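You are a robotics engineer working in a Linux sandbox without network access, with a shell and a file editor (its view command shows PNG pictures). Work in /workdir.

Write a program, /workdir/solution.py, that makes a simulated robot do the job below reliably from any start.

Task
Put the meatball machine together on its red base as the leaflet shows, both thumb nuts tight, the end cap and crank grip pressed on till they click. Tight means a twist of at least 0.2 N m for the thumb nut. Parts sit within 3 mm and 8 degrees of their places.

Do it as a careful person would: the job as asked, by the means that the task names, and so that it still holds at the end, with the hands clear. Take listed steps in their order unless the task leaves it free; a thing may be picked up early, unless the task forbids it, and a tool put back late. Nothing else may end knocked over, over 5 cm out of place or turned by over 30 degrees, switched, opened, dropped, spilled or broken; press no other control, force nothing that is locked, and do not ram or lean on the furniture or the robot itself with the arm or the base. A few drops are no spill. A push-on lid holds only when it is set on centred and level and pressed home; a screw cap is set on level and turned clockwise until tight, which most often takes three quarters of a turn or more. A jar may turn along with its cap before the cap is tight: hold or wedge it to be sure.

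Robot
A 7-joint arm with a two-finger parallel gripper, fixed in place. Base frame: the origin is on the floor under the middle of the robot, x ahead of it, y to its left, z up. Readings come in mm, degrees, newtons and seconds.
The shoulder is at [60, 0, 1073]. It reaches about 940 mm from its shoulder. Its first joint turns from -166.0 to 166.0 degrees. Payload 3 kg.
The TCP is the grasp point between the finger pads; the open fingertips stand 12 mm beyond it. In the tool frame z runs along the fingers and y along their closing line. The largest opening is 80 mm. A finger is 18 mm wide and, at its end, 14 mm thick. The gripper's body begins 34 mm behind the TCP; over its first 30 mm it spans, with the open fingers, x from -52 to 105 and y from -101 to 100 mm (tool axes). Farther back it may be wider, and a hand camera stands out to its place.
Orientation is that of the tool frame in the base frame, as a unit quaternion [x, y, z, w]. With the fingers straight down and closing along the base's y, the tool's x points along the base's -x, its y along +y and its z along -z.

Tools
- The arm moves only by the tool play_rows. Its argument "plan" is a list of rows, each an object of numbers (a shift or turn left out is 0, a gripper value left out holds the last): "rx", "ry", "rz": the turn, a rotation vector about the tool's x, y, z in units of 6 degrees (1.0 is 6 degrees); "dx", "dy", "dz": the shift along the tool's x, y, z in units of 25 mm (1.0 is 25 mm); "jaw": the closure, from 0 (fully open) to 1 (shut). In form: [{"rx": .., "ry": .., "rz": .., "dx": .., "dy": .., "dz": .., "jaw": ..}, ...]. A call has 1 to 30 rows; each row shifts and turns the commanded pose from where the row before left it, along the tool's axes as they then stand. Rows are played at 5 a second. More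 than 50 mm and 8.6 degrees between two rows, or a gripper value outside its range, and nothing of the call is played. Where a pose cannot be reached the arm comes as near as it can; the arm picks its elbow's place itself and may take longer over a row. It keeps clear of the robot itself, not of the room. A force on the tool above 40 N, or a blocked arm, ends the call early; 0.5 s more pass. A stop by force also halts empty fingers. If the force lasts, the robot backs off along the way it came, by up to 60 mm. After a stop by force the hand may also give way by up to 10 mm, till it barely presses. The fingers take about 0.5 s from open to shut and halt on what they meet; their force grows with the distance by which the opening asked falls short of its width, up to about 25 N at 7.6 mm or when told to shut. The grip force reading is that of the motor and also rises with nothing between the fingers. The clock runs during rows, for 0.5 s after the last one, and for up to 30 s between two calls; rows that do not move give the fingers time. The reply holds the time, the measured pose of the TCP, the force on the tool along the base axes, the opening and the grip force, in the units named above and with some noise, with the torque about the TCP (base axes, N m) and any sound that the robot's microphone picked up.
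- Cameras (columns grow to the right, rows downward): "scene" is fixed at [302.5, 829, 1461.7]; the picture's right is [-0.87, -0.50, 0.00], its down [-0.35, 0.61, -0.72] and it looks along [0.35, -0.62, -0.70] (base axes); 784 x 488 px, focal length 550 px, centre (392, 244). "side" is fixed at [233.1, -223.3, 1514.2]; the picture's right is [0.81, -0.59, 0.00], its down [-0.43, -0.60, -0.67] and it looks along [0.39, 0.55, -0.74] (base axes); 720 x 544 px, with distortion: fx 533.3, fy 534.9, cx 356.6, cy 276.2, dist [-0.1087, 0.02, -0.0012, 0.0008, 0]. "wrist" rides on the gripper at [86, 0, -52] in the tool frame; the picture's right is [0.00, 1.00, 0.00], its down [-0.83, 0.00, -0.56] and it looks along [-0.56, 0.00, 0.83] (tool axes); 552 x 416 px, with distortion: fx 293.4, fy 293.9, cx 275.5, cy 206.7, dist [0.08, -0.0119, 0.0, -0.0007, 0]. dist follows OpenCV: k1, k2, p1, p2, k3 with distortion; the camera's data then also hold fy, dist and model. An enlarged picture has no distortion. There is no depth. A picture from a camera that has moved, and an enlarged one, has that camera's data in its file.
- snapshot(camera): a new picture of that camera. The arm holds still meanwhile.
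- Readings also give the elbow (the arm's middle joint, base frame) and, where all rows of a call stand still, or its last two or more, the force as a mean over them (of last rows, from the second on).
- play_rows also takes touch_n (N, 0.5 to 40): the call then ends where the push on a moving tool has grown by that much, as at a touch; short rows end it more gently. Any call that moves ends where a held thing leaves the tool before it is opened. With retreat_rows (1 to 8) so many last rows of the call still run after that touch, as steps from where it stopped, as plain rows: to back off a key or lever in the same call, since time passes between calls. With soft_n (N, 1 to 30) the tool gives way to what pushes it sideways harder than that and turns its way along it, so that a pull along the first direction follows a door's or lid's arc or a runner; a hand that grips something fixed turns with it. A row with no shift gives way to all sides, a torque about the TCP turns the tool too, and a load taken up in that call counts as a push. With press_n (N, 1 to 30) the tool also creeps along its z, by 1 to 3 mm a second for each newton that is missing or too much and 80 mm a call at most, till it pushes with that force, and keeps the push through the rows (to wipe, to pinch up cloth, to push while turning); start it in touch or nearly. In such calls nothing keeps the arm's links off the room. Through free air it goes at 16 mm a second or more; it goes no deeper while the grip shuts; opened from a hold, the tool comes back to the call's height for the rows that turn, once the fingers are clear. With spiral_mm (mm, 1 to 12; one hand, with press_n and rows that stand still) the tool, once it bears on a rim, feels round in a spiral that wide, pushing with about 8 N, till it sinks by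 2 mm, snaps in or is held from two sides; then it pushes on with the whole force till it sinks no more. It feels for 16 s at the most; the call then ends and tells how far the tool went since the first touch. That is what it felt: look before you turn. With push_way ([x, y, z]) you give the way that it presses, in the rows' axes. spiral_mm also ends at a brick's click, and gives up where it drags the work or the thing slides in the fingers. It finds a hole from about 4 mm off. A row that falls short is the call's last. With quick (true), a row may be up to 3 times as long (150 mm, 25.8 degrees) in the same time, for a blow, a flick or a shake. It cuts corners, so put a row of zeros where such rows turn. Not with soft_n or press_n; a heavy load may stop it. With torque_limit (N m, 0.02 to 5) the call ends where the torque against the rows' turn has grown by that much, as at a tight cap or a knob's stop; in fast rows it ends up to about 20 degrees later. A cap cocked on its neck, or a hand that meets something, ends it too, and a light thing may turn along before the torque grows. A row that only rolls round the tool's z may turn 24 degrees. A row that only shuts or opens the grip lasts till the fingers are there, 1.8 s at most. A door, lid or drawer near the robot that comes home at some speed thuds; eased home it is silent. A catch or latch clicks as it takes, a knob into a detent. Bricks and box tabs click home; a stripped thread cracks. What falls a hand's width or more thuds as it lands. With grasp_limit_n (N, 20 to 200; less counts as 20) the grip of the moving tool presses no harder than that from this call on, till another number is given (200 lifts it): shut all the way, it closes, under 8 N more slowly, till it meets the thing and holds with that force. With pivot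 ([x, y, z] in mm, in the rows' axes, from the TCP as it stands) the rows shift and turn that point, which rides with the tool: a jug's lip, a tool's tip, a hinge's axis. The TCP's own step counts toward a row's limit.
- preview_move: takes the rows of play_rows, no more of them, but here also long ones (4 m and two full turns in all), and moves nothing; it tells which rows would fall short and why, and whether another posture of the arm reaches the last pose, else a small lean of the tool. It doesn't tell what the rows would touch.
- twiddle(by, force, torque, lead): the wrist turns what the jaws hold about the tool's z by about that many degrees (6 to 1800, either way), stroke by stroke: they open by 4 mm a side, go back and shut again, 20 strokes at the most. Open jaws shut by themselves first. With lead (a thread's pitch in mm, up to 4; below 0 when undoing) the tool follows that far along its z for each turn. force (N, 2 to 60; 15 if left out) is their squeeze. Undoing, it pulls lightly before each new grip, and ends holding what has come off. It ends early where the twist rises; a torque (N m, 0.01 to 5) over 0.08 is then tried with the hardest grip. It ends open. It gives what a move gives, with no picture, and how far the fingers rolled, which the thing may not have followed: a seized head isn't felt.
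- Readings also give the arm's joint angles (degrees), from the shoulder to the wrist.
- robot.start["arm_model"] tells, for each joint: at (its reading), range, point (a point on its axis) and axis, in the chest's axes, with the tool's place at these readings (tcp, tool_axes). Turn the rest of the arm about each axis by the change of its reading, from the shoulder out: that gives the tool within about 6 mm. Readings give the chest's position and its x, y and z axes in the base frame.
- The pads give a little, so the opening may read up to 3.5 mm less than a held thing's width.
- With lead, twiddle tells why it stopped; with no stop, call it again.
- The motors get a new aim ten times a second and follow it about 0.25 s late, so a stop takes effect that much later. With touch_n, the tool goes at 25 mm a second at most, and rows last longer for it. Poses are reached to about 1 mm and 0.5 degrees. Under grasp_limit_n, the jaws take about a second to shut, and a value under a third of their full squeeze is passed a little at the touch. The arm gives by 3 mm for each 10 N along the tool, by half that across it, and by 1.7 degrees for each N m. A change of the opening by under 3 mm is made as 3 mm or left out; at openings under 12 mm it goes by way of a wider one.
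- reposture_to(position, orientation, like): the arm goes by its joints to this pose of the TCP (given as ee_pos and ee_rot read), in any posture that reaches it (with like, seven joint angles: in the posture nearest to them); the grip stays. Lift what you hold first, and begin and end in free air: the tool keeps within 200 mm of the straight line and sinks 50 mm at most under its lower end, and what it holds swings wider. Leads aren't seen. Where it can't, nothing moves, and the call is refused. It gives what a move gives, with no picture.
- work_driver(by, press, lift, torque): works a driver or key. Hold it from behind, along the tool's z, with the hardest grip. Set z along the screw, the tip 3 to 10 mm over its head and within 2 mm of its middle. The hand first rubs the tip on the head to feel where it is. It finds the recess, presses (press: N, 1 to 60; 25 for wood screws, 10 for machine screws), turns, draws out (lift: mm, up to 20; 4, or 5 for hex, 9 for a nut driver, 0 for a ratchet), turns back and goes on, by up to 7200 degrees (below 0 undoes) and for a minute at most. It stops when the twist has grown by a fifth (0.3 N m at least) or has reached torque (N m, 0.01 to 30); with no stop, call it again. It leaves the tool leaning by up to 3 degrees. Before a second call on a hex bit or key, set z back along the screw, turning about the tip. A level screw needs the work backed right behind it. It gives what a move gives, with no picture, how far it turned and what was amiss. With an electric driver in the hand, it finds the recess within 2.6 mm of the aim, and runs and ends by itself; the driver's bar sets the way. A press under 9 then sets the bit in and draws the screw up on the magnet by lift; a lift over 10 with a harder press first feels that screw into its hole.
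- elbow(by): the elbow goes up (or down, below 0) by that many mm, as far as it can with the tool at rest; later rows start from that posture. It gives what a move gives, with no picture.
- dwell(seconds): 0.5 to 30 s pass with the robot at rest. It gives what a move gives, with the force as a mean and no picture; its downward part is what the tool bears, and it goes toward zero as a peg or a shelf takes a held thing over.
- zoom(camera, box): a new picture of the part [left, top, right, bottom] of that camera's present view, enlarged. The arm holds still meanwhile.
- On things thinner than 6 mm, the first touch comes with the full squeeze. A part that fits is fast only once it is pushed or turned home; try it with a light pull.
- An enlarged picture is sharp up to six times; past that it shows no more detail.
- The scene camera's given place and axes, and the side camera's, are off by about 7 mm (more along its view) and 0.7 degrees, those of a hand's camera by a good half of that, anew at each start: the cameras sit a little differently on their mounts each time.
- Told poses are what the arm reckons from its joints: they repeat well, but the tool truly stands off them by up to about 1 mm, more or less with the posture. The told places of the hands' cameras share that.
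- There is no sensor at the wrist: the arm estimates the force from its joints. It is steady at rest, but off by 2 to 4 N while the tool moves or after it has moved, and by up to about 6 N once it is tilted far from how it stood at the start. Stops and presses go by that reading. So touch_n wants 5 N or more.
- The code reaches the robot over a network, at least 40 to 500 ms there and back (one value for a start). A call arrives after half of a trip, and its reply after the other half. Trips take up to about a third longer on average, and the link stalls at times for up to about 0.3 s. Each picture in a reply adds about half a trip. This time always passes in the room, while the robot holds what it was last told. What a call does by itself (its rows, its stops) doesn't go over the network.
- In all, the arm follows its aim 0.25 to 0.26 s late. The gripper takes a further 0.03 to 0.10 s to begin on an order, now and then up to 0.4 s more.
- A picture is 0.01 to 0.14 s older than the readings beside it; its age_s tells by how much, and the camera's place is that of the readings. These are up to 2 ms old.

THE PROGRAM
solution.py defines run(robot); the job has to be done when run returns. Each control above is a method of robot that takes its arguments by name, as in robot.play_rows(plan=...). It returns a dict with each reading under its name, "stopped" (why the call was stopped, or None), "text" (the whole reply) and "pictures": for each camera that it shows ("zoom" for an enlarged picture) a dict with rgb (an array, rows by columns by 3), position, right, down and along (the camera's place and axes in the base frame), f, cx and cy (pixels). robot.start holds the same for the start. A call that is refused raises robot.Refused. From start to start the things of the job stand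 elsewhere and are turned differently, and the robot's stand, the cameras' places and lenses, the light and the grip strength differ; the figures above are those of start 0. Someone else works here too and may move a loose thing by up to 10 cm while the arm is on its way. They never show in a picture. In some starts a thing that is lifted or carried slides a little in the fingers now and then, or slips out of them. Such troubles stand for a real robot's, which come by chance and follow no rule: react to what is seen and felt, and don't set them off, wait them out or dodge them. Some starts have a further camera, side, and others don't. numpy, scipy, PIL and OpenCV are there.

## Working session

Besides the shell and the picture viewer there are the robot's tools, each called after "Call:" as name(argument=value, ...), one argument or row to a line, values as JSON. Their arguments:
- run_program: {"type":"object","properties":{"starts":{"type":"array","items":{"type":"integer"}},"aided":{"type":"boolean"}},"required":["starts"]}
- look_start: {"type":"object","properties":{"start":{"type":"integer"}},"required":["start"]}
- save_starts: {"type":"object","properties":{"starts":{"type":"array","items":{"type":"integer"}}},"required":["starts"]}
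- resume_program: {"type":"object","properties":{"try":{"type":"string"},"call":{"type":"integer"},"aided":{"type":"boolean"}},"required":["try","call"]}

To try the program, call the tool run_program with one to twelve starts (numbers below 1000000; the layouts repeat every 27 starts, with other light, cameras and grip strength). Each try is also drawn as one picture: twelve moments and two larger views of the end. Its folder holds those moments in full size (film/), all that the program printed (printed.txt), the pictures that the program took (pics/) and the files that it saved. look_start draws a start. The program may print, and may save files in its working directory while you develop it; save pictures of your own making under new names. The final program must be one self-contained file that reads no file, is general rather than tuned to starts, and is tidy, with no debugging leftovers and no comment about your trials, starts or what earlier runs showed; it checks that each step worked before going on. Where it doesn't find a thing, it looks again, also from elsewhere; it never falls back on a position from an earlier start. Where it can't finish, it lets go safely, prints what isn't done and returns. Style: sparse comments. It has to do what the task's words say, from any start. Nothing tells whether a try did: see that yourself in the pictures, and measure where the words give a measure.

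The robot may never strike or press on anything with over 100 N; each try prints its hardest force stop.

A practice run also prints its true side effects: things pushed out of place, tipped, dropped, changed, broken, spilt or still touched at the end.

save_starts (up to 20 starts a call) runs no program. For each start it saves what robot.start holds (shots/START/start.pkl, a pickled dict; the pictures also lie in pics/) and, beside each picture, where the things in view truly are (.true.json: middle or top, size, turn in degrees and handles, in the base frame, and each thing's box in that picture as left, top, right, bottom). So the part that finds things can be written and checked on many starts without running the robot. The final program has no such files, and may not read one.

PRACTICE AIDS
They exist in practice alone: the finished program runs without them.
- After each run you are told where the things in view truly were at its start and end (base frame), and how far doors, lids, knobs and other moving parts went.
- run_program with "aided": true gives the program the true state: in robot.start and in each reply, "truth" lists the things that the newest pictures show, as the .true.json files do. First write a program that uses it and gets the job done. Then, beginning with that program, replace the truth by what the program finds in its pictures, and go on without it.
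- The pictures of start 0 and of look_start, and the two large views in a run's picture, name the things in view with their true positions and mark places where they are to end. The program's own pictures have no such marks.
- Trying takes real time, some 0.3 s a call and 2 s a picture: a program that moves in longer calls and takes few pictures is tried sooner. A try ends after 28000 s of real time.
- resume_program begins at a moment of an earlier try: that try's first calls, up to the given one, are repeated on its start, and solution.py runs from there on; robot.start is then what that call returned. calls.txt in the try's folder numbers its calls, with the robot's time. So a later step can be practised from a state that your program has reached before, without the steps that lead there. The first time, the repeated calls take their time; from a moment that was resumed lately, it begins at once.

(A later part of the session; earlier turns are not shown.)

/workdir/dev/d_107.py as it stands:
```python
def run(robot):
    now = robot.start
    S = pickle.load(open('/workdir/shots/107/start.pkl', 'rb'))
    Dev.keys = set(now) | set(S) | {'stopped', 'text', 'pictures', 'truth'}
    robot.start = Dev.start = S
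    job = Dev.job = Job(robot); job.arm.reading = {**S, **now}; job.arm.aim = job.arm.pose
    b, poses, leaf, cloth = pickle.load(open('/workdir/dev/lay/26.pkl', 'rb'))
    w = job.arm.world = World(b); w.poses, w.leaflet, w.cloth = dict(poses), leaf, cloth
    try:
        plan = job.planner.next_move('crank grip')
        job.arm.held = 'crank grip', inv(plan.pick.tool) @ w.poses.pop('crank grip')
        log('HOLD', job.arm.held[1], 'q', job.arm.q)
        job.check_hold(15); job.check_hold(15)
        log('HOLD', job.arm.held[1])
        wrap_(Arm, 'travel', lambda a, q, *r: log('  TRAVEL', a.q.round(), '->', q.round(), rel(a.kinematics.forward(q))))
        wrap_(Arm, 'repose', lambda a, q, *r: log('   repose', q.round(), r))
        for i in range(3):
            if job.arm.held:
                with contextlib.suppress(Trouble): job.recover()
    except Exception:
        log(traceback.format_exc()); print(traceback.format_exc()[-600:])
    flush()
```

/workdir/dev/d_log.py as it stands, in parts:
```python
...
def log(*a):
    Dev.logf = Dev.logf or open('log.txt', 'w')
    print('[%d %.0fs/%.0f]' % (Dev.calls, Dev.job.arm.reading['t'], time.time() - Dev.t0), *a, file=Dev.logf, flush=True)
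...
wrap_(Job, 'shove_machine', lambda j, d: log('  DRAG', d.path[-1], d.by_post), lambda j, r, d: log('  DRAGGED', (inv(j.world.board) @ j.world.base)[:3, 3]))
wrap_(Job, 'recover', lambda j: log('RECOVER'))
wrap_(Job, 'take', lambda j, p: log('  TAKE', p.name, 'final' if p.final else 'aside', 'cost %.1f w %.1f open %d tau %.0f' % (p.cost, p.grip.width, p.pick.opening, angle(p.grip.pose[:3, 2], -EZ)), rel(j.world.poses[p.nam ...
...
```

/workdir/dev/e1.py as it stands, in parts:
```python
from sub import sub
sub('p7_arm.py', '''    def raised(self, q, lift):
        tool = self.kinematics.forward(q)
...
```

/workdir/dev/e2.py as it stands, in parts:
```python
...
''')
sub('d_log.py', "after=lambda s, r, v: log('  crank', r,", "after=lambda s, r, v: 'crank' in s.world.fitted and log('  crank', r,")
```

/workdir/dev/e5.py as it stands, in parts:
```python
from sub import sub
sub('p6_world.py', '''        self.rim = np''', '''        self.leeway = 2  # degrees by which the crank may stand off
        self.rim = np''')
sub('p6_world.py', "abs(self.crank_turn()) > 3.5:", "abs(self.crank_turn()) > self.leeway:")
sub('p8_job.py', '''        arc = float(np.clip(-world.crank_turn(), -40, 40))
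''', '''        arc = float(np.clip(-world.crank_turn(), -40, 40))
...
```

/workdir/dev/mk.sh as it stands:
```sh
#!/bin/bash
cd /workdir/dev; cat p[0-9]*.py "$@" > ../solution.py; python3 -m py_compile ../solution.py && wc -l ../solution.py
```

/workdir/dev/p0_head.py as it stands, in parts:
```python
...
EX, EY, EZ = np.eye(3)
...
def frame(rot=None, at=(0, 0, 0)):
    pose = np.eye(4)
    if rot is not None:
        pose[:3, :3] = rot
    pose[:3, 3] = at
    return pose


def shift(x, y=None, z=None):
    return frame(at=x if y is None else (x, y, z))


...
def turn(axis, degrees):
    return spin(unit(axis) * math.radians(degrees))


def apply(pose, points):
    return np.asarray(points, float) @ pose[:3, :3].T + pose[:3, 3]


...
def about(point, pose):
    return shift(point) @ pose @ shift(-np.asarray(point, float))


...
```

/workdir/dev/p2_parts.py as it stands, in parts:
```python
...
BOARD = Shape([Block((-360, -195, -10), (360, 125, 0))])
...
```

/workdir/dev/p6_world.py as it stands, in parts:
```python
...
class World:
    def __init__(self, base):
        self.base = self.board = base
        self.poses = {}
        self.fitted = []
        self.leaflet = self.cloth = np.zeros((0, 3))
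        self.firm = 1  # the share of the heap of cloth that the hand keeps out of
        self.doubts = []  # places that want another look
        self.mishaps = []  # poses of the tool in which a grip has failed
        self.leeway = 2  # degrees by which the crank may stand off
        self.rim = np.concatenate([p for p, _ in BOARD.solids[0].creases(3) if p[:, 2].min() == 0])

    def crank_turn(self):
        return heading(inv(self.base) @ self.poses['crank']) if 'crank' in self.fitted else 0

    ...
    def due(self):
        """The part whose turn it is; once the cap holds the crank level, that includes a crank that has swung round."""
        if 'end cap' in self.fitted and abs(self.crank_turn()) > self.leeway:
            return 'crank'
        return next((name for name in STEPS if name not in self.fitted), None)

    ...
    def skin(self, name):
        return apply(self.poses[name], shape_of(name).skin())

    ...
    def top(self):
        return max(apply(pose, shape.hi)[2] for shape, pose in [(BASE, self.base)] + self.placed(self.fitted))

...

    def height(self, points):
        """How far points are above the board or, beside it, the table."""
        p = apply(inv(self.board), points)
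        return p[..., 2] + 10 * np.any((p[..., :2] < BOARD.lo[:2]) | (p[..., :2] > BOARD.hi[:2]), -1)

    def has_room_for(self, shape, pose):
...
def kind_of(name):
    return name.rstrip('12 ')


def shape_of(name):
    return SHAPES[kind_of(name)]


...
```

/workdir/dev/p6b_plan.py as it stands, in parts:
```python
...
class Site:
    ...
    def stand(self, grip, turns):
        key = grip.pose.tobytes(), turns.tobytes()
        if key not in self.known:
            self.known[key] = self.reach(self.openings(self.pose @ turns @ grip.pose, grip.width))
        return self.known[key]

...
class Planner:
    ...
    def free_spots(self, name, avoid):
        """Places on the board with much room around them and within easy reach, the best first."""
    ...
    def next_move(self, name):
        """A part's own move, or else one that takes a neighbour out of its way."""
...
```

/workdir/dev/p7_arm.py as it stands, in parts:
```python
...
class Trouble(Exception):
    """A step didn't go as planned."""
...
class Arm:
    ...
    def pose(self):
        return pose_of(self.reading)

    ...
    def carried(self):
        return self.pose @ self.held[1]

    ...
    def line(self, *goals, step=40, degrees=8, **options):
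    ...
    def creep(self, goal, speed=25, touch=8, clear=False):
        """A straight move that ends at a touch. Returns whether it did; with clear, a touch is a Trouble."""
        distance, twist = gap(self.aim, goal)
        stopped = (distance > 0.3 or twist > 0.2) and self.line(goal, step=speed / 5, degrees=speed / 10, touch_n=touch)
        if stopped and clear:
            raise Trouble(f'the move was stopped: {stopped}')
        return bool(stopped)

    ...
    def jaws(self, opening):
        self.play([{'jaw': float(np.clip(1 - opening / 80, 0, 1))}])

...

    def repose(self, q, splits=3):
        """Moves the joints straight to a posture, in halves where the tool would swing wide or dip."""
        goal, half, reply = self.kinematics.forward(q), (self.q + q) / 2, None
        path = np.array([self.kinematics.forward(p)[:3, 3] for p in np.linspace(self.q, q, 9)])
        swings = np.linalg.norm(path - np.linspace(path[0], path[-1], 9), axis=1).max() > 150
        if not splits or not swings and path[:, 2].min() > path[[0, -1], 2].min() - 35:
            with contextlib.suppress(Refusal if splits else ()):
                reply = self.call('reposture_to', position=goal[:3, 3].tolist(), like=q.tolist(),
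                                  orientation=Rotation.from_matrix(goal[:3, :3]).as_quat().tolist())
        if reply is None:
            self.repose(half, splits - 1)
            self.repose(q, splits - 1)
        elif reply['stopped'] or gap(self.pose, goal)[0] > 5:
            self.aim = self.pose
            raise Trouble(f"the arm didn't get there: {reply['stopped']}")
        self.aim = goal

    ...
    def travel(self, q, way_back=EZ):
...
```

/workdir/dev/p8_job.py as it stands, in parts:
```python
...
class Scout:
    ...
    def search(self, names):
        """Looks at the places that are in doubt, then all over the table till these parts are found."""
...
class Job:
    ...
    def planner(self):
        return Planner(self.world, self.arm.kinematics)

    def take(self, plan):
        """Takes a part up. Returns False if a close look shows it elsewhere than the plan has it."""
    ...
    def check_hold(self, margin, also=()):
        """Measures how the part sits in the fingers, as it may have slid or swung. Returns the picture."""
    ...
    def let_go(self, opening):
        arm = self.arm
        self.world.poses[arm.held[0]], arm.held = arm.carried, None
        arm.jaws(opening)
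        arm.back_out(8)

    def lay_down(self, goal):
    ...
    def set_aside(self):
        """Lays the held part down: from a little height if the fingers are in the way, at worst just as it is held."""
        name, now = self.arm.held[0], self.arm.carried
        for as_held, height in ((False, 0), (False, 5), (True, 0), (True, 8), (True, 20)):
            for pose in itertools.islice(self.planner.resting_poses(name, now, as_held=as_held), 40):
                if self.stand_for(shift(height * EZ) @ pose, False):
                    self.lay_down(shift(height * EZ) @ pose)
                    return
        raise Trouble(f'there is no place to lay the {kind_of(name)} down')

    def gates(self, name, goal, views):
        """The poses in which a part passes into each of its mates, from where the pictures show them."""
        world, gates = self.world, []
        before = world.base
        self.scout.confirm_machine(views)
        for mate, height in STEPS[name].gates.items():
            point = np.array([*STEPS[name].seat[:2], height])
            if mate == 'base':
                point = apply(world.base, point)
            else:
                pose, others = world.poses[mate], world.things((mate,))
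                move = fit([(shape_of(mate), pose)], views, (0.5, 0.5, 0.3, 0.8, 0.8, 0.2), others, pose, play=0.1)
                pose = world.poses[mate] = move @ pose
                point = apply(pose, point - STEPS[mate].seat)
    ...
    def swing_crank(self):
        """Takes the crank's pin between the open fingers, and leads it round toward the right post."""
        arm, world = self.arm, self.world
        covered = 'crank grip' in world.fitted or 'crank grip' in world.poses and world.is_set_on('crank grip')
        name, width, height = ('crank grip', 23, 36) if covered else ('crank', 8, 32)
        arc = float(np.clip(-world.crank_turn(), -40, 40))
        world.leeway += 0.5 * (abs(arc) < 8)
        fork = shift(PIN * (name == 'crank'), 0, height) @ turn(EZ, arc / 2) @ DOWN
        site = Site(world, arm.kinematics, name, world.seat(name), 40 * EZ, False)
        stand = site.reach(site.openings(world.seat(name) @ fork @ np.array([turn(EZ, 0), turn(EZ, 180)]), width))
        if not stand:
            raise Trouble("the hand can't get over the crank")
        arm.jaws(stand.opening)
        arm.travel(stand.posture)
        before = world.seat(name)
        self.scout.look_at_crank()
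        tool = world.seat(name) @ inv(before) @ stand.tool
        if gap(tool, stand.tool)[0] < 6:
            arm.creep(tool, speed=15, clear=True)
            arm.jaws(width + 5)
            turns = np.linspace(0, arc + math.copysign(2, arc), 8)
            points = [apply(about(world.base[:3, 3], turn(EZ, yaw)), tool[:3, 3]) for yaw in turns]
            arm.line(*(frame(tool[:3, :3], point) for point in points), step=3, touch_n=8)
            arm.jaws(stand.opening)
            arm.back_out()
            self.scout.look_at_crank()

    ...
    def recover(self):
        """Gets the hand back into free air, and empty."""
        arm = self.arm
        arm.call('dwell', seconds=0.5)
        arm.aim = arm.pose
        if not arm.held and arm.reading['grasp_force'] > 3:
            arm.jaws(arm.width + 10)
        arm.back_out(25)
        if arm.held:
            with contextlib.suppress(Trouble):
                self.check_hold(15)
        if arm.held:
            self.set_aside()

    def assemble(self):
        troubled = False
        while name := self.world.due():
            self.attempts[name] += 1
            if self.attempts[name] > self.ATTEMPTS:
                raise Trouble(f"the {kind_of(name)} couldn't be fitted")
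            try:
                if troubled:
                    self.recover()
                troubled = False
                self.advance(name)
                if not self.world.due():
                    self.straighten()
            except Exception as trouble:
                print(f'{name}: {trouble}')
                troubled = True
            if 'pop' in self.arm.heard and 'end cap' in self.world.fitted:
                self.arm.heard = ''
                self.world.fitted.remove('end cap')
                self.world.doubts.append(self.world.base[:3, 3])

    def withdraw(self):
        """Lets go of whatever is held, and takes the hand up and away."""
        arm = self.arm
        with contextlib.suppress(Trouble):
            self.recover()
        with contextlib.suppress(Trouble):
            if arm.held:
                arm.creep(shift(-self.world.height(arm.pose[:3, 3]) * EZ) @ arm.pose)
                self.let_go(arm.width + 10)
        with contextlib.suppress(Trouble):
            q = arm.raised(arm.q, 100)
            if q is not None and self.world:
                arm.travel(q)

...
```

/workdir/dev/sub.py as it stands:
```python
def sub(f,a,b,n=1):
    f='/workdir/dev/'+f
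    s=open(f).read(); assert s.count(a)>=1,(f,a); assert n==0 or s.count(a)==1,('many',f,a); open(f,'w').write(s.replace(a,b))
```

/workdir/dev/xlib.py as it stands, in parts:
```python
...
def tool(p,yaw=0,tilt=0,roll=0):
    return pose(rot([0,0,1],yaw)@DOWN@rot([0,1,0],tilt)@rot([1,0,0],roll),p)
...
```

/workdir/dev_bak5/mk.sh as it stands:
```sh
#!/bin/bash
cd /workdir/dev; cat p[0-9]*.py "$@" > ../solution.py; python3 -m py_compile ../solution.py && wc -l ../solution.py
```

```bash
cd /workdir/runs; for f in 02[1-9]*/log.txt 03*/log.txt; do if grep -q REFUSED $f; then echo "== $f"; grep -B1 -A2 "REFUSED" $f | grep -v "^--" | cut -c1-200 | sed 's/reposture_to was refused: it found no way there; nothing moved//' | head -8; fi; done | head -120
```

```text
== 021_start31/log.txt
[203 338s/734]   hold q 55 54 moved [-0.9  0.3 -0.2] rot [ 0.3 -0.2 -0.6] (-323.1 -107.8 92.3 | 3.9 -66.5 yaw 134) err [ 0.  -0.7  0.6] tilt 113
[203 338s/736]     REFUSED 
[204 340s/741]     reposture_to 0 {} (-202.8 -81.6 240.9 | 9.2 49.8 yaw -1) F [-1.3  0.8  0.5] Tz -0.09 w 11.1  {'dq': np.float64(1.8), 'q': array([ 79.,  38., -44.,  99., -40.,  28., -15.])}
[205 342s/746]     reposture_to 0 {} (-0.5 -8.2 403.8 | -0.4 49.6 yaw -91) F [-1.9  0.6  1.2] Tz -0.18 w 11.1  {'dq': np.float64(1.2), 'q': array([ 86.,  21., -69., 114.,  -2.,  12.,  30.])}
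[228 379s/836]     reposture_to 0 {} (-140.3 13.5 308.1 | 27.8 26.7 yaw 44) F [-1.   2.5  1.6] Tz -0.18 w 1.7  {'dq': np.float64(0.7), 'q': array([ 44.,  47.,  -9.,  56., -35.,  75., -87.])}
[228 379s/836]     REFUSED 
[228 379s/836]     REFUSED 
[229 381s/840]     reposture_to 0 {} (-95.4 19.9 297.0 | 14.5 12.9 yaw -14) F [-0.9 -0.3  2.1] Tz -0.03 w 1.7  {'dq': np.float64(0.3), 'q': array([ 34.,  44.,  -4.,  60., -17.,  74., -42.])}
== 021_start33/log.txt
[229 466s/1264]     reposture_to 0 {} (-174.2 5.4 307.7 | 40.1 0.1 yaw 0) F [-0.3  2.4  0.3] Tz -0.05 w 1.6  {'dq': np.float64(1.6), 'q': array([ 83.,  34.,  -3.,  74., -31.,  96., -52.])}
[229 466s/1264]     REFUSED 
[230 469s/1269]     reposture_to 0 {} (-99.9 12.0 319.1 | -3.7 -11.4 yaw -92) F [-1.1  0.3  0.4] Tz -0.03 w 1.6  {'dq': np.float64(1.7), 'q': array([63., 20., -1., 90.,  7., 80., 17.])}
[231 472s/1274]     reposture_to 0 {} (11.0 44.0 398.6 | -38.8 10.5 yaw 164) F [-1.3 -1.4  1.5] Tz -0.18 w 1.6  {'dq': np.float64(1.7), 'q': array([ 42.,   7.,   2., 105.,  44.,  64.,  86.])}
== 021_start35/log.txt
[208 388s/925]     reposture_to 0 {} (-171.2 35.5 217.8 | 33.7 19.2 yaw 31) F [ 0.3 -0.3  0.9] Tz 0.04 w 1.4  {'dq': np.float64(1.2), 'q': array([ 84.,  30.,  -6.,  95., -42.,  64., -66.])}
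[208 388s/925]     REFUSED 
[209 391s/932]     reposture_to 0 {} (-62.5 40.4 308.5 | 1.3 -5.6 yaw -84) F [ 0.   0.6 -1.2] Tz -0.05 w 1.4  {'dq': np.float64(0.3), 'q': array([60., 21., -1., 91.,  0., 74.,  9.])}
[210 394s/938]     reposture_to 0 {} (0.4 44.8 487.7 | -43.3 1.1 yaw 179) F [ 0.9  0.3 -2.8] Tz 0.25 w 1.4  {'dq': np.float64(1.9), 'q': array([39., 12.,  3., 86., 43., 85., 84.])}
== 022_start37/log.txt
[254 449s/1053]     reposture_to 0 {} (-160.9 7.2 308.9 | 38.5 10.0 yaw 15) F [ 0.3  0.9 -2.4] Tz 0.03 w 1.1  {'dq': np.float64(1.5), 'q': array([ 85.,  42.,  -6.,  63., -34.,  91., -66.])}
[254 449s/1053]     REFUSED 
[255 453s/1060]     reposture_to 0 {} (-85.3 16.1 314.9 | -2.7 -4.7 yaw -85) F [ 0.3 -0.7 -2.1] Tz 0.06 w 1.1  {'dq': np.float64(1.1), 'q': array([63., 29.,  1., 78.,  4., 76., 13.])}
[256 456s/1065]     reposture_to 0 {} (13.2 43.9 398.3 | -38.8 9.7 yaw 164) F [-1.3 -0.5 -1.9] Tz -0.35 w 1.1  {'dq': np.float64(3.6), 'q': array([46., 16.,  2., 93., 43., 64., 92.])}
== 022_start38/log.txt
[271 467s/1286]     reposture_to 0 {} (-162.8 -77.0 308.8 | 39.6 0.4 yaw 1) F [-0.4 -0.8 -1.2] Tz 0.02 w 1.1  {'dq': np.float64(1.7), 'q': array([ 82.,  35.,  -4.,  72., -30.,  96., -55.])}
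[271 467s/1287]     REFUSED 
[272 470s/1292]     reposture_to 0 {} (-96.5 -31.2 310.0 | -1.8 -9.8 yaw -93) F [-0.4 -1.1 -1. ] Tz -0.21 w 1.1  {'dq': np.float64(0.5), 'q': array([59., 31.,  2., 74.,  3., 83., 19.])}
[273 473s/1299]     reposture_to 0 {} (16.5 41.4 397.4 | -38.5 8.6 yaw 165) F [ 1.4 -1.8 -1. ] Tz -0.22 w 1.1  {'dq': np.float64(0.1), 'q': array([37., 27.,  8., 78., 38., 71., 92.])}
[322 567s/1527]     reposture_to 0 {} (118.0 87.0 298.2 | -30.2 0.8 yaw 179) F [ 1.3 -1.7 -1. ] Tz -0.17 w 23.2  {'dq': np.float64(1.0), 'q': array([33., 52.,  8., 47., 24., 86., 81.])}
[322 567s/1527]     REFUSED 
[322 567s/1528]     REFUSED 
[323 569s/1531]     reposture_to 0 {} (75.0 62.9 283.8 | -16.9 -7.6 yaw -140) F [ 1.8 -2.6 -0.2] Tz -0.13 w 23.2  {'dq': np.float64(3.8), 'q': array([38., 50.,  9., 47., 10., 91., 50.])}
== 022_start39/log.txt
[261 436s/1318]     reposture_to 0 {} (-291.3 -46.8 219.2 | 38.4 9.6 yaw 15) F [ 1.9  0.5 -3.1] Tz 0.04 w 1.0  {'dq': np.float64(0.5), 'q': array([ 46.,  38.,  -6.,  81., -32.,  82., -54.])}
[261 436s/1319]     REFUSED 
[262 438s/1323]     reposture_to 0 {} (-145.3 9.6 313.3 | -0.6 -9.2 yaw -93) F [0.4 0.  0.6] Tz -0.05 w 1.0  {'dq': np.float64(1.8), 'q': array([19., 26., -2., 82.,  4., 81., 19.])}
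[263 441s/1328]     reposture_to 0 {} (14.0 44.3 486.9 | -38.4 9.8 yaw 163) F [0.4 0.8 2. ] Tz -0.07 w 1.0  {'dq': np.float64(4.1), 'q': array([-8., 13.,  1., 84., 40., 78., 93.])}
== 022_start40/log.txt
[227 445s/1021]     reposture_to 0 {} (200.7 64.6 266.5 | 12.6 37.1 yaw 165) F [-1.   0.6 -2.1] Tz -0.24 w 10.8  {'dq': np.float64(2.8), 'q': array([113.,  38., -71., 122.,  68.,  15.,  55.])}
[227 445s/1022]     REFUSED 
[228 448s/1027]     reposture_to 0 {} (104.3 42.6 317.3 | 15.0 44.0 yaw -160) F [-2.   2.1 -3.8] Tz -0.49 w 10.8  {'dq': np.float64(2.0), 'q': array([135.,  45., -83., 127.,  66.,  13.,  24.])}
[228 448s/1028]     REFUSED 
[228 448s/1028]     REFUSED 
[228 448s/1028]   TROUBLE in bring 
[228 448s/1028]   TROUBLE in advance 
[254 504s/1141]     reposture_to 0 {} (310.6 80.4 201.6 | 40.6 18.8 yaw -38) F [-2.6  1.2 -2.6] Tz -0.17 w 11.1  {'dq': np.float64(1.0), 'q': array([ 89.,  42., -59., 115., -20.,  18., -42.])}
== 023_start59/log.txt
[184 313s/755]     reposture_to 0 {} (-165.7 -6.8 289.1 | 20.0 -10.1 yaw 137) F [ 1.1 -1.6 -2.4] Tz 0.05 w 10.9  {'dq': np.float64(3.0), 'q': array([  42.,   39.,    0.,   64.,   -8.,   98., -186.])}
[184 313s/756]     REFUSED 
[185 317s/764]     reposture_to 0 {} (-112.4 -17.6 305.4 | -0.7 -49.1 yaw 4) F [ 1.6 -0.5 -1.9] Tz -0.01 w 10.9  {'dq': np.float64(2.1), 'q': array([ 26.,  50.,   5.,  48.,  24., 124., -60.])}
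[186 321s/772]     reposture_to 0 {} (1.5 5.2 400.8 | -14.7 -71.7 yaw -105) F [ 3.  -0.4  1.1] Tz 0.17 w 10.9  {'dq': np.float64(3.6), 'q': array([  8.,  60.,  10.,  34.,  55., 149.,  66.])}
== 023_start65/log.txt
[303 492s/1633]     reposture_to 0 {} (-162.2 -74.8 307.7 | 39.8 0.8 yaw 2) F [ 0.7 -0.4 -0.1] Tz -0.15 w 1.0  {'dq': np.float64(1.6), 'q': array([ 82.,  36.,  -5.,  72., -30.,  95., -56.])}
[303 492s/1633]     REFUSED 
[304 494s/1640]     reposture_to 0 {} (-95.5 -29.1 308.3 | -1.5 -9.2 yaw -94) F [-0.6 -0.8 -0.3] Tz 0.04 w 1.0  {'dq': np.float64(0.3), 'q': array([60., 31.,  1., 74.,  4., 83., 19.])}
[305 497s/1646]     reposture_to 0 {} (16.1 42.4 396.8 | -38.6 8.7 yaw 164) F [-0.4 -2.9  1.7] Tz -0.12 w 1.0  {'dq': np.float64(0.6), 'q': array([37., 27.,  8., 77., 38., 70., 93.])}
[389 637s/1946]     reposture_to 0 {} (115.0 87.2 209.8 | -29.8 0.1 yaw -180) F [ 0.9 -3.3  1.1] Tz -0.05 w 22.8  {'dq': np.float64(0.4), 'q': array([34., 53.,  6., 56., 25., 76., 76.])}
[389 637s/1947]     REFUSED 
[389 637s/1948]     REFUSED 
[390 639s/1953]     reposture_to DROP the held thing left the tool; the commanded pose is now the measured one (91.9 82.0 227.0 | -17.3 4.7 yaw -115)
== 025_start28/log.txt
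[264 480s/1146]     reposture_to 0 {} (-146.5 213.9 380.5 | 7.8 31.7 yaw 92) F [ 0.9 -1.5 -1.7] Tz 0.13 w 34.2  {'dq': np.float64(6.5), 'q': array([  84.,   58.,  -28.,   34.,   10.,   61., -168.])}
[264 480s/1147]     REFUSED 
[264 480s/1147]     REFUSED 
[264 480s/1148]     REFUSED 
[265 482s/1151]     reposture_to 0 {} (-50.2 216.6 347.6 | 8.1 26.0 yaw 48) F [ 0.3 -0.9  0.3] Tz 0.06 w 34.2  {'dq': np.float64(0.6), 'q': array([  78.,   55.,  -24.,   42.,   10.,   60., -137.])}
[266 484s/1155]     reposture_to 0 {} (32.9 204.6 312.8 | 7.3 20.6 yaw 11) F [-0.9 -0.1  0.5] Tz 0.06 w 34.2  {'dq': np.float64(2.7), 'q': array([  70.,   52.,  -18.,   49.,    7.,   60., -105.])}
== 025_start56/log.txt
[346 525s/1281]     reposture_to 0 {} (-262.2 83.9 218.5 | -33.9 -18.5 yaw -150) F [ 1.4 -3.2 -3.8] Tz -0.1 w 2.0  {'dq': np.float64(0.8), 'q': array([59., 52., 10., 59., 32., 79., 71.])}
[346 525s/1282]     REFUSED 
[347 527s/1288]     reposture_to 0 {} (-139.4 20.2 289.1 | 5.5 -9.0 yaw -67) F [ 0.6 -1.1 -0.2] Tz 0.03 w 1.7  {'dq': np.float64(2.3), 'q': array([62., 26.,  6., 85., -4., 79.,  1.])}
[348 530s/1294]     reposture_to 0 {} (8.0 -45.4 396.0 | 38.5 7.7 yaw 16) F [-0.9 -1.   0.1] Tz 0.12 w 1.7  {'dq': np.float64(4.3), 'q': array([ 65.,   0.,   2., 111., -40.,  80., -71.])}
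== 029_start14/log.txt
[249 438s/806]     reposture_to 0 {} (-174.9 36.6 221.7 | 38.2 10.1 yaw 16) F [-1.6  2.  -0.7] Tz -0.09 w 1.1  {'dq': np.float64(0.5), 'q': array([ 44.,  41.,  -8.,  76., -32.,  82., -58.])}
[249 438s/806]     REFUSED 
[250 441s/810]     reposture_to 0 {} (-79.9 42.5 315.2 | 1.9 -13.3 yaw -81) F [-2.1  0.9 -0.9] Tz 0.02 w 1.1  {'dq': np.float64(0.7), 'q': array([22., 28., -2., 78.,  4., 88., 11.])}
[251 443s/814]     reposture_to 0 {} (-11.2 42.9 488.6 | -39.3 -10.1 yaw -167) F [-1.8 -0.2 -2.4] Tz -0.07 w 1.1  {'dq': np.float64(2.2), 'q': array([ 1., 16.,  3., 78., 39., 94., 80.])}
[591 1000s/2592]   hold q 50 50 moved [-0.5 -0.2 -0.2] rot [-0.1  0.5 -0.4] (130.4 -146.3 59.0 | 21.6 -68.1 yaw -68) err [ 1.3 -0.8 -0.5] tilt 87
[591 1000s/2594]     REFUSED 
[592 1002s/2596]     reposture_to 0 {} (152.9 -194.0 182.1 | -4.3 30.0 yaw -66) F [-0.6  1.7 -1.8] Tz -0.26 w 20.1  {'dq': np.float64(8.3), 'q': array([  44.,  -15.,  -30.,  158.,  116.,  -10., -128.]
[593 1004s/2598]     reposture_to 0 {} (139.5 -258.4 197.8 | -9.6 25.2 yaw -69) F [ 0.8  0.1 -0.6] Tz -0.04 w 20.1  {'dq': np.float64(3.7), 'q': array([  62.,  -38.,  -46.,  164.,  121.,  -27., -136.]
== 029_start15/log.txt
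[301 460s/1040]     reposture_to 0 {} (-154.3 10.1 219.3 | 34.0 18.5 yaw 30) F [0.9 0.5 1.2] Tz -0.13 w 2.0  {'dq': np.float64(1.1), 'q': array([ 85.,  38.,  -7.,  83., -39.,  68., -68.])}
[301 460s/1041]     REFUSED 
[302 463s/1046]     reposture_to 0 {} (-66.3 27.7 315.5 | -0.1 2.3 yaw -86) F [ 0.2  2.5 -0.2] Tz 0.06 w 1.8  {'dq': np.float64(1.5), 'q': array([66., 26., -2., 84.,  0., 68., 14.])}
[303 466s/1051]     reposture_to 0 {} (13.5 44.6 486.6 | -37.2 12.9 yaw 167) F [ 0.1  2.  -1.6] Tz 0.19 w 2.0  {'dq': np.float64(0.7), 'q': array([44., 14.,  4., 86., 38., 68., 97.])}
[468 736s/1924]     reposture_to 0 {} (131.4 101.8 285.8 | -17.2 -10.1 yaw -150) F [-0.1 -0.2  0.3] Tz 0.05 w 24.6  {'dq': np.float64(0.6), 'q': array([40., 50.,  5., 47., 13., 94., 58.])}
[468 736s/1925]     REFUSED 
[469 740s/1931]     reposture_to 0 {} (-38.4 28.1 306.8 | -8.3 2.9 yaw -17) F [-0.8  1.1 -1.5] Tz -0.01 w 24.6  {'dq': np.float64(4.1), 'q': array([ 53.,  23.,   8.,  91.,   5.,  62., -60.])}
[470 743s/1937]     reposture_to 0 {} (-131.2 -150.4 298.2 | -10.4 17.3 yaw 120) F [ 1.1  0.5 -1. ] Tz 0.02 w 24.6  {'dq': np.float64(5.0), 'q': array([  68.,   -5.,    7.,  134.,    2.,   30., -181.]
== 033_start19/log.txt
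[267 432s/800]     reposture_to 0 {} (-168.4 -17.7 308.6 | 40.1 0.3 yaw -0) F [ 0.9  1.1 -1. ] Tz -0.12 w 2.0  {'dq': np.float64(0.6), 'q': array([ 47.,  43.,  -6.,  58., -26., 106., -49.])}
[267 432s/801]     REFUSED 
[268 435s/804]     reposture_to 0 {} (-90.3 7.6 318.8 | 0.8 -18.0 yaw -77) F [-0.2  0.5 -0.6] Tz 0.09 w 2.0  {'dq': np.float64(0.9), 'q': array([26., 30., -1., 75.,  7., 92., 12.])}
[269 437s/808]     reposture_to 0 {} (-7.5 45.0 396.0 | -39.1 -7.9 yaw -163) F [-1.1  1.3  0. ] Tz 0.17 w 2.0  {'dq': np.float64(0.8), 'q': array([ 4., 16.,  5., 91., 40., 79., 73.])}
== 033_start28/log.txt
[267 479s/757]     reposture_to 0 {} (-185.2 141.4 192.8 | -1.4 33.2 yaw 108) F [-1.  -0.8 -1.1] Tz -0.04 w 34.8  {'dq': np.float64(3.3), 'q': array([  94.,   63.,  -35.,   59.,   19.,   35., -169.])}
[267 479s/757]     REFUSED 
[267 479s/758]     REFUSED 
[268 482s/761]     reposture_to 0 {} (-194.2 100.4 220.1 | -2.4 19.8 yaw 50) F [ 0.7  0.8 -1.7] Tz 0.0 w 34.8  {'dq': np.float64(3.1), 'q': array([  88.,   54.,  -23.,   59.,   12.,   51., -115.])}
[269 484s/764]     reposture_to 0 {} (-201.2 48.5 270.5 | -3.1 7.7 yaw 1) F [ 0.1 -1.4 -0.2] Tz 0.03 w 34.8  {'dq': np.float64(2.6), 'q': array([ 85.,  48., -14.,  58.,  10.,  68., -62.])}
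[347 612s/1005]     reposture_to 0 {} (-184.9 -55.5 307.9 | 38.5 9.9 yaw 16) F [-1.9  0.4 -3. ] Tz 0.01 w 2.1  {'dq': np.float64(1.5), 'q': array([ 93.,  44.,  -6.,  57., -31.,  98., -61.])}
[347 612s/1005]     REFUSED 
[348 615s/1010]     reposture_to 0 {} (-110.8 -12.5 315.0 | -3.0 -5.1 yaw -82) F [-1.1 -0.2  0.1] Tz 0.0 w 2.1  {'dq': np.float64(1.0), 'q': array([71., 30.,  1., 77.,  5., 77., 18.])}
== 036_start18/log.txt
[277 518s/865]     reposture_to 0 {} (-107.8 -155.6 289.4 | -25.8 31.0 yaw 122) F [ 0.6  2.2 -0.3] Tz -0.12 w 11.0  {'dq': np.float64(1.5), 'q': array([ 99., -15., -54., 135., 129., -16.,  52.])}
[277 518s/866]     REFUSED 
[277 518s/867]     REFUSED 
[278 522s/870]     reposture_to 0 {} (-169.4 -62.3 387.2 | -39.8 37.7 yaw -172) F [-2.8  2.3 -1.5] Tz -0.24 w 11.0  {'dq': np.float64(0.7), 'q': array([ 86.,  -7., -46., 124., 116.,   3.,  27.])}
[279 523s/873]     reposture_to 0 {} (-230.6 -16.5 461.1 | -53.8 30.3 yaw -129) F [-2.7  1.3 -2.3] Tz -0.3 w 11.0  {'dq': np.float64(8.2), 'q': array([ 83.,   1., -47., 114., 103.,  22.,   2.])}
[304 572s/954]   hold q 68 67 moved [-3.2  0.4  1.4] rot [-0.3 -0.5 -1.1] (-255.5 88.2 47.5 | -0.2 1.0 yaw 90) err [-0.8 -1.5 -0.3] tilt 1
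[304 572s/956]     REFUSED 
[305 576s/961]     reposture_to 0 {} (-92.8 107.1 293.0 | 3.8 -3.9 yaw -81) F [-0.2 -1.2  0.6] Tz 0.14 w 1.1  {'dq': np.float64(0.2), 'q': array([23., 37., -2., 68., -1., 80., 12.])}
== 036_start23/log.txt
[69 58s/90]     picture v013 f 671
[69 58s/91]     REFUSED 
[70 60s/92]     reposture_to 0 {} (-395.4 -221.6 239.9 | -12.7 11.5 yaw -68) F [ 0.3  2.4 -0.8] Tz 0.15 w 80.0  {'dq': np.float64(1.5), 'q': array([99., 28.,  2., 97., -5., 38., 37.])}
[70 60s/93]     REFUSED 
[71 61s/94]     reposture_to 0 {} (-425.3 -239.1 240.9 | -2.1 19.1 yaw -71) F [-1.   1.6 -0.7] Tz -0.11 w 80.0  {'dq': np.float64(2.4), 'q': array([109.,  33.,  -5.,  86., -17.,  50.,  52.])}
```

```bash
cd /workdir/dev; cat d_lean.py; tail -60 /workdir/runs/052_start101/calls.txt | awk '{printf "%s:%s:%s ", $1,$2,$4}'; echo; grep -n "BOARD\b" p2_parts.py | head -3; grep -n "PIN\b" p2_parts.py | head; grep -n "crank" p2_parts.py; nproc
```

```text
KNOWN = {78: (625, 60, -90), 81: (725, 210, -90)}
def tr():
    b = Dev.truth.get('machine base', [{}])[0].get('centre')
    log('TRUE', b, [(k, t['centre'], t['yaw'], t['tilt']) for k in ('end cap', 'crank', 'crank grip', 'feed spindle', 'bearing bush', 'die plate', 'thumb nut') for t in Dev.truth.get(k, [])])
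def run(robot):
    now = robot.start
    s = min(KNOWN, key=lambda k: np.linalg.norm(np.subtract(KNOWN[k][:2], now['ee_pos'][:2])))
    S = pickle.load(open(f'/workdir/shots/{s}/start.pkl', 'rb'))
    Dev.keys = set(now) | set(S) | {'stopped', 'text', 'pictures', 'truth'}
    robot.start = Dev.start = S
    job = Dev.job = Job(robot); job.arm.reading = {**S, **now}; job.arm.aim = job.arm.pose
    x, y, yaw = KNOWN[s]
    w = job.arm.world = World(shift(x, y, 750) @ turn(EZ, yaw))
    w.leaflet = apply(w.base @ shift(0, 200, -6) @ turn(EX, 60), lattice(np.linspace(-260, 260, 100), np.r_[-4:305:8], [0]))
    for n in STEPS: w.poses[n] = w.seat(n)
    w.fitted = list(STEPS)
    try:
        pts = np.r_[lattice((-100, 100), (-65, 65), (0, 20)), lattice((-70, 70), [0], [240])]
        views = job.scout.pictures([(eye, (0, 0, 80)) for eye in ((-220, -120, 330), (0, -300, 260), (220, -120, 330), (0, -90, 450))], pts)
        items = [(BASE, w.base)] + w.placed(PLATES)
        move = calibrate(items, views, job.arm.mount)[0] @ inv(w.base); w.move_machine(move); w.board = w.base
        log('CAL', w.base[:3, 3], heading(w.base), job.arm.mount.fix[:3, 3]); tr()
        wrap_(Scout, 'lean', after=lambda s, r: (log('  LEAN', r, qs(), 'base', s.world.base[:3, 3]), tr()))
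        w.fitted.remove('crank grip'); job.arm.heard = 'click'
        job.assemble()
        log('FITTED', len(w.fitted))
        job.arm.call('dwell', seconds=20)
        job.scout.lean()
        save_state(job, 'end')
        job.withdraw()
    except Exception:
        log(traceback.format_exc()); print(traceback.format_exc()[-600:])
    flush()
635:1049.7:zoom 636:1049.9:zoom 637:1050.1:zoom 638:1050.4:zoom 639:1052.6:reposture_to 640:1052.7:zoom 641:1052.9:zoom 642:1053.0:zoom 643:1053.2:zoom 644:1054.9:reposture_to 645:1055.0:zoom 646:1055.2:zoom 647:1055.4:zoom 648:1055.5:zoom 649:1070.1:play_rows 650:1072.9:reposture_to 651:1073.0:zoom 652:1076.2:play_rows 653:1076.3:zoom 654:1077.3:play_rows 655:1079.5:play_rows 656:1080.5:play_rows 657:1083.3:play_rows 658:1083.4:zoom 659:1085.9:reposture_to 660:1089.3:reposture_to 661:1090.4:reposture_to 662:1090.5:zoom 663:1092.0:play_rows 664:1092.1:zoom 665:1093.6:play_rows 666:1093.7:zoom 667:1096.2:play_rows 668:1097.6:play_rows 669:1099.2:play_rows 670:1100.7:play_rows 671:1103.1:play_rows 672:1103.2:zoom 673:1104.6:play_rows 674:1105.8:reposture_to 675:1109.9:reposture_to 676:1111.2:reposture_to 677:1111.3:zoom 678:1114.0:play_rows 679:1115.3:play_rows 680:1118.0:play_rows 681:1120.6:play_rows 682:1121.6:play_rows 683:1123.6:play_rows 684:1123.7:zoom 685:1125.1:play_rows 686:1129.7:reposture_to 687:1130.9:reposture_to 688:1131.0:zoom 689:1131.7:zoom 690:1131.8:zoom 691:1132.0:zoom 692:1132.2:zoom 693:1133.6:dwell 694:1134.7:reposture_to 
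29:BOARD = Shape([Block((-360, -195, -10), (360, 125, 0))])
4:POST, PIN = 66, 65
57:                    Lathe([(0, 8), (3.9, 8), (3.9, 33), (3, 34.2), (0, 34.2)], (PIN, 0))],
118:              *(Strip(7.8, (0, 0), (16, 33), 4, shift(PIN, 0, 0) @ turn(EZ, yaw), range(-100, 101, 20))
142:    'crank grip': Step((PIN, 0, 200.5), {'crank': 227.5}, 3),
56:    'crank': Shape([Block((-10.8, -10.8, 0), (10.8, 10.8, 10)), Block((10, -7.6, 0.1), (73.6, 7.6, 8.3)),
60:    'crank grip': Shape([Lathe([(5.4, 0), (10, 0), (10, 26), (11.4, 32), (10.5, 39), (6.1, 42), (0, 42), (0, 25),
64:ROUND = ('catch cup', 'nozzle', 'barrel', 'hopper', 'bearing bush', 'thumb nut', 'end cap', 'crank grip')
66:FLAT = ('crank', *PLATES)
67:SWINGING = ('crank', 'crank grip')
72:           'thumb nut': 'black', 'crank grip': 'black'}
83:    'crank grip': (((0, 86), (0,)), ((20, 68, 104, 180), (0,))),
84:    'crank': (((0,), (0,)), ((-20, -10, 0, 10, 20), (0, 90, 180, 270))),
91:           'thumb nut': (0, 90), 'end cap': (0, 90), 'crank grip': (0, 87)}
115:    'crank': [*(Strip(width, x, z, 0, turn(EZ, yaw), range(-60, 61, 10))
121:    'crank grip': [Strip(20, (0, 0), (2, 26)), Strip(22.4, (0, 0), (29, 39)), endwise(42, 6)],
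123:BALANCE = {'feed spindle': (0, 0, 48), 'crank': (28, 0, 6)}
140:    'crank': Step((0, 0, 193.3), {'feed spindle': 213.3}),
142:    'crank grip': Step((PIN, 0, 200.5), {'crank': 227.5}, 3),
2
```

```bash
cd /workdir/dev; cp -r /workdir/dev /workdir/dev_bak6; python3 - <<'EOF'
from sub import sub
sub('p7_arm.py', '''    def repose(self, q, splits=3):
        """Moves the joints straight to a posture, in halves where the tool would swing wide or dip."""''',
'''    def repose(self, q, splits=6):
        """Moves the joints straight to a posture; in halves where the tool would swing wide or dip, or if refused."""''')
sub('p6_world.py', "self.leeway = 2  #", "self.leeway = 1  #")
sub('p6_world.py', "abs(self.crank_turn()) > self.leeway:", "abs(self.crank_turn()) > self.leeway + 2 * ('crank grip' not in self.fitted):")
sub('p6_world.py', '''    def height(self, points):
        """How far points are above the board or, beside it, the table."""
        p = apply(inv(self.board), points)
        return p[..., 2] + 10 * np.any((p[..., :2] < BOARD.lo[:2]) | (p[..., :2] > BOARD.hi[:2]), -1)
''', '''    def beside_board(self, points):
        p = apply(inv(self.board), points)[..., :2]
        return np.any((p < BOARD.lo[:2]) | (p > BOARD.hi[:2]), -1)

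    def height(self, points):
        """How far points are above the board or, beside it, the table."""
        return apply(inv(self.board), points)[..., 2] + 10 * self.beside_board(points)
''')
sub('p8_job.py', '''            arm.jaws(width + 5)
            turns = np.linspace(0, arc + math.copysign(2, arc), 8)
            points = [apply(about(world.base[:3, 3], turn(EZ, yaw)), tool[:3, 3]) for yaw in turns]
            arm.line(*(frame(tool[:3, :3], point) for point in points), step=3, touch_n=8)
            arm.jaws(stand.opening)
''', '''            arm.jaws(width + 5)
            turns = np.linspace(0, np.clip(-world.crank_turn(), -45, 45), 8)
            points = [apply(about(world.base[:3, 3], turn(EZ, yaw)), tool[:3, 3]) for yaw in turns]
            if not arm.line(*(frame(tool[:3, :3], point) for point in points), step=3, touch_n=8):
                arm.jaws(0)
            arm.jaws(stand.opening)
''')
sub('p8_job.py', '''"""Takes the crank's pin between the open fingers, and leads it round toward the right post."""''',
 '''"""Leads the crank's pin round toward the right post between the open fingers; shutting them centres it."""''')
sub('p8_job.py', '''    def withdraw(self):
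        """Lets go of whatever is held, and takes the hand up and away."""
        arm = self.arm
        with contextlib.suppress(Trouble):
            self.recover()
        with contextlib.suppress(Trouble):
            if arm.held:
                arm.creep(shift(-self.world.height(arm.pose[:3, 3]) * EZ) @ arm.pose)
                self.let_go(arm.width + 10)
''', '''    def withdraw(self):
        """Lays down whatever is held, and takes the hand up and away."""
        arm = self.arm
        with contextlib.suppress(Trouble):
            self.recover()
''')
sub('p8_job.py', '''                    self.lay_down(shift(height * EZ) @ pose)
                    return
        raise Trouble(f'there is no place to lay the {kind_of(name)} down')
''', '''                    self.lay_down(shift(height * EZ) @ pose)
                    return
        raise Trouble(f'there is no place to lay the {kind_of(name)} down')

    def feel_down(self):
        """The last resort: takes the held part to over a free spot in straight lines, and lowers it till it touches."""
        arm, world = self.arm, self.world
        ways = np.array(self.planner.free_spots(arm.held[0], ())) - arm.carried[:3, 3]
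        rise = max(0, world.top() + 60 - arm.carried[2, 3]) * EZ
        arm.creep(shift(rise) @ arm.pose, clear=True)
        arm.creep(shift(min(ways * (1, 1, 0), key=np.linalg.norm)) @ arm.pose, clear=True)
        arm.aim, arm.exit = arm.pose, (arm.pose[:3, 3], EZ)
        if world.beside_board(arm.carried[:3, 3]) or not arm.creep(shift(ways[0, 2] * EZ - rise - 10 * EZ) @ arm.pose):
            raise Trouble(f'the {kind_of(arm.held[0])} is still in the hand')
        world.doubts.append(arm.carried[:3, 3])
        self.let_go(arm.width + 10)
''')
sub('p8_job.py', '''        if arm.held:
            with contextlib.suppress(Trouble):
                self.check_hold(15)
        if arm.held:
            self.set_aside()
''', '''        if arm.held:
            with contextlib.suppress(Trouble):
                self.check_hold(15)
        for _ in range(3):
            if arm.held:
                with contextlib.suppress(Trouble):
                    self.set_aside()
        if arm.held:
            self.feel_down()
''')
EOF
grep -n "def recover" -A22 p8_job.py
```

```text
687:    def recover(self):
688-        """Gets the hand back into free air, and empty."""
689-        arm = self.arm
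690-        arm.call('dwell', seconds=0.5)
691-        arm.aim = arm.pose
692-        if not arm.held and arm.reading['grasp_force'] > 3:
693-            arm.jaws(arm.width + 10)
694-        arm.back_out(25)
695-        if arm.held:
696-            with contextlib.suppress(Trouble):
697-                self.check_hold(15)
698-        for _ in range(3):
699-            if arm.held:
700-                with contextlib.suppress(Trouble):
701-                    self.set_aside()
702-        if arm.held:
703-            self.feel_down()
704-
705-    def assemble(self):
706-        troubled = False
707-        while name := self.world.due():
708-            self.attempts[name] += 1
709-            if self.attempts[name] > self.ATTEMPTS:
```

```bash
cd /workdir/dev; python3 - <<'EOF'
from sub import sub
sub('p8_job.py', '''        arm, world = self.arm, self.world
        ways = np.array(self.planner.free_spots(arm.held[0], ())) - arm.carried[:3, 3]
        rise = max(0, world.top() + 60 - arm.carried[2, 3]) * EZ
        arm.creep(shift(rise) @ arm.pose, clear=True)
        arm.creep(shift(min(ways * (1, 1, 0), key=np.linalg.norm)) @ arm.pose, clear=True)
        arm.aim, arm.exit = arm.pose, (arm.pose[:3, 3], EZ)
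        if world.beside_board(arm.carried[:3, 3]) or not arm.creep(shift(ways[0, 2] * EZ - rise - 10 * EZ) @ arm.pose):
            raise Trouble(f'the {kind_of(arm.held[0])} is still in the hand')
        world.doubts.append(arm.carried[:3, 3])
''', '''        arm, world, name = self.arm, self.world, self.arm.held[0]
        arm.creep(shift(max(0, world.top() + 60 - arm.carried[2, 3]) * EZ) @ arm.pose, clear=True)
        ways = (np.array(self.planner.free_spots(name, ())) - arm.carried[:3, 3]) * (1, 1, 0)
        arm.creep(shift(min(ways, key=np.linalg.norm)) @ arm.pose, clear=True)
        arm.aim, arm.exit = arm.pose, (arm.pose[:3, 3], EZ)
        if not world.beside_board(arm.carried[:3, 3]):
            arm.creep(shift(-world.height(arm.pose[:3, 3]) * EZ) @ arm.pose)
        if world.height(apply(arm.carried, shape_of(name).skin())).min() > 25:
            raise Trouble(f'the {kind_of(name)} is still in the hand')
        world.doubts.append(arm.carried[:3, 3])
''')
sub('p8_job.py', '''        for _ in range(3):
            if arm.held:
                with contextlib.suppress(Trouble):
                    self.set_aside()
        if arm.held:
            self.feel_down()
''', '''        if arm.held:
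            (self.feel_down if bluntly else self.set_aside)()
''')
sub('p8_job.py', "    def recover(self):", "    def recover(self, bluntly):")
sub('p8_job.py', '''        troubled = False
        while name''', '''        setbacks = 0
        while name''')
sub('p8_job.py', '''                if troubled:
                    self.recover()
                troubled = False
''', '''                if setbacks:
                    self.recover(bluntly=setbacks > 3)
                setbacks = 0
''')
sub('p8_job.py', "                troubled = True\n", "                setbacks += 1\n")
sub('p8_job.py', '''        with contextlib.suppress(Trouble):
            self.recover()
''', '''        for bluntly in (False, True):
            with contextlib.suppress(Trouble):
                self.recover(bluntly)
''')
sub('d_log.py', "lambda j: log('RECOVER')", "lambda j, *a, **k: log('RECOVER', a, k)")
sub('d_107.py', "job.recover()", "job.recover(False)")
s=open('d_107.py').read()
s=s.replace("""    except Exception:""", """        log('SECOND PART')
        job.scout.search(['crank grip'])
        plan = job.planner.next_move('crank grip')
        if job.take(plan):
            job.arm.travel(np.array([92, -19, -42, 138, 111, -17, 24.]))
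            job.recover(True)
            job.scout.search(['crank grip'])
        job.withdraw()
    except Exception:""")
open('d_107.py','w').write(s)
EOF
./mk.sh d_log.py d_107.py
```

```text
2647 ../solution.py
```

Call:
resume_program(
  try="052_start107",
  call=91,
)

```text
start 107: the program ran to its end; ended at 252 s after 77 calls; force stops 0; side effects: none; picture: runs/058_start107/film.png
truly, at the start (base frame, mm): catch cup middle [226.0, 594.0, 767.0], turned -45.0 degrees; carrier plate middle [359.0, 515.0, 766.0], turned -45.0 degrees; nozzle middle [179.0, 760.0, 766.0], turned 105.0 degrees; die plate middle [124.0, 592.0, 754.0], turned -44.0 degrees; barrel middle [297.0, 665.0, 776.0], turned -45.0 degrees; feed spindle middle [278.0, 630.0, 765.0], turned -146.0 degrees; hopper middle [350.0, 746.0, 765.0], turned -45.0 degrees; bridge bar middle [313.0, 468.0, 766.0], turned -45.0 degrees; bearing bush middle [509.0, 648.0, 762.0], turned 43.0 degrees; crank middle [679.0, 463.0, 767.0], turned -27.0 degrees; thumb nut middle [624.0, 551.0, 757.0], turned 119.0 degrees; thumb nut middle [588.0, 429.0, 757.0], turned 65.0 degrees; end cap middle [476.0, 226.0, 748.0], turned -179.0 degrees; crank grip middle [583.0, 584.0, 761.0], turned -13.0 degrees; machine base middle [435.0, 590.0, 844.0], turned -45.0 degrees; blue work board middle [410.0, 566.0, 760.0], turned -45.0 degrees
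truly, at the end (base frame, mm): catch cup middle [226.0, 594.0, 767.0], turned -45.0 degrees; carrier plate middle [359.0, 515.0, 766.0], turned -45.0 degrees; nozzle middle [179.0, 760.0, 766.0], turned 105.0 degrees; die plate middle [124.0, 592.0, 754.0], turned -43.0 degrees; barrel middle [297.0, 665.0, 776.0], turned -45.0 degrees; feed spindle middle [278.0, 630.0, 765.0], turned -146.0 degrees; hopper middle [350.0, 746.0, 765.0], turned -45.0 degrees; bridge bar middle [313.0, 468.0, 766.0], turned -45.0 degrees; bearing bush middle [509.0, 648.0, 762.0], turned 43.0 degrees; crank middle [679.0, 463.0, 767.0], turned -27.0 degrees; thumb nut middle [624.0, 551.0, 757.0], turned 119.0 degrees; thumb nut middle [588.0, 429.0, 757.0], turned 65.0 degrees; end cap middle [476.0, 226.0, 748.0], turned -179.0 degrees; crank grip middle [470.0, 363.0, 761.0], turned 171.0 degrees; machine base middle [435.0, 590.0, 844.0], turned -45.0 degrees
```

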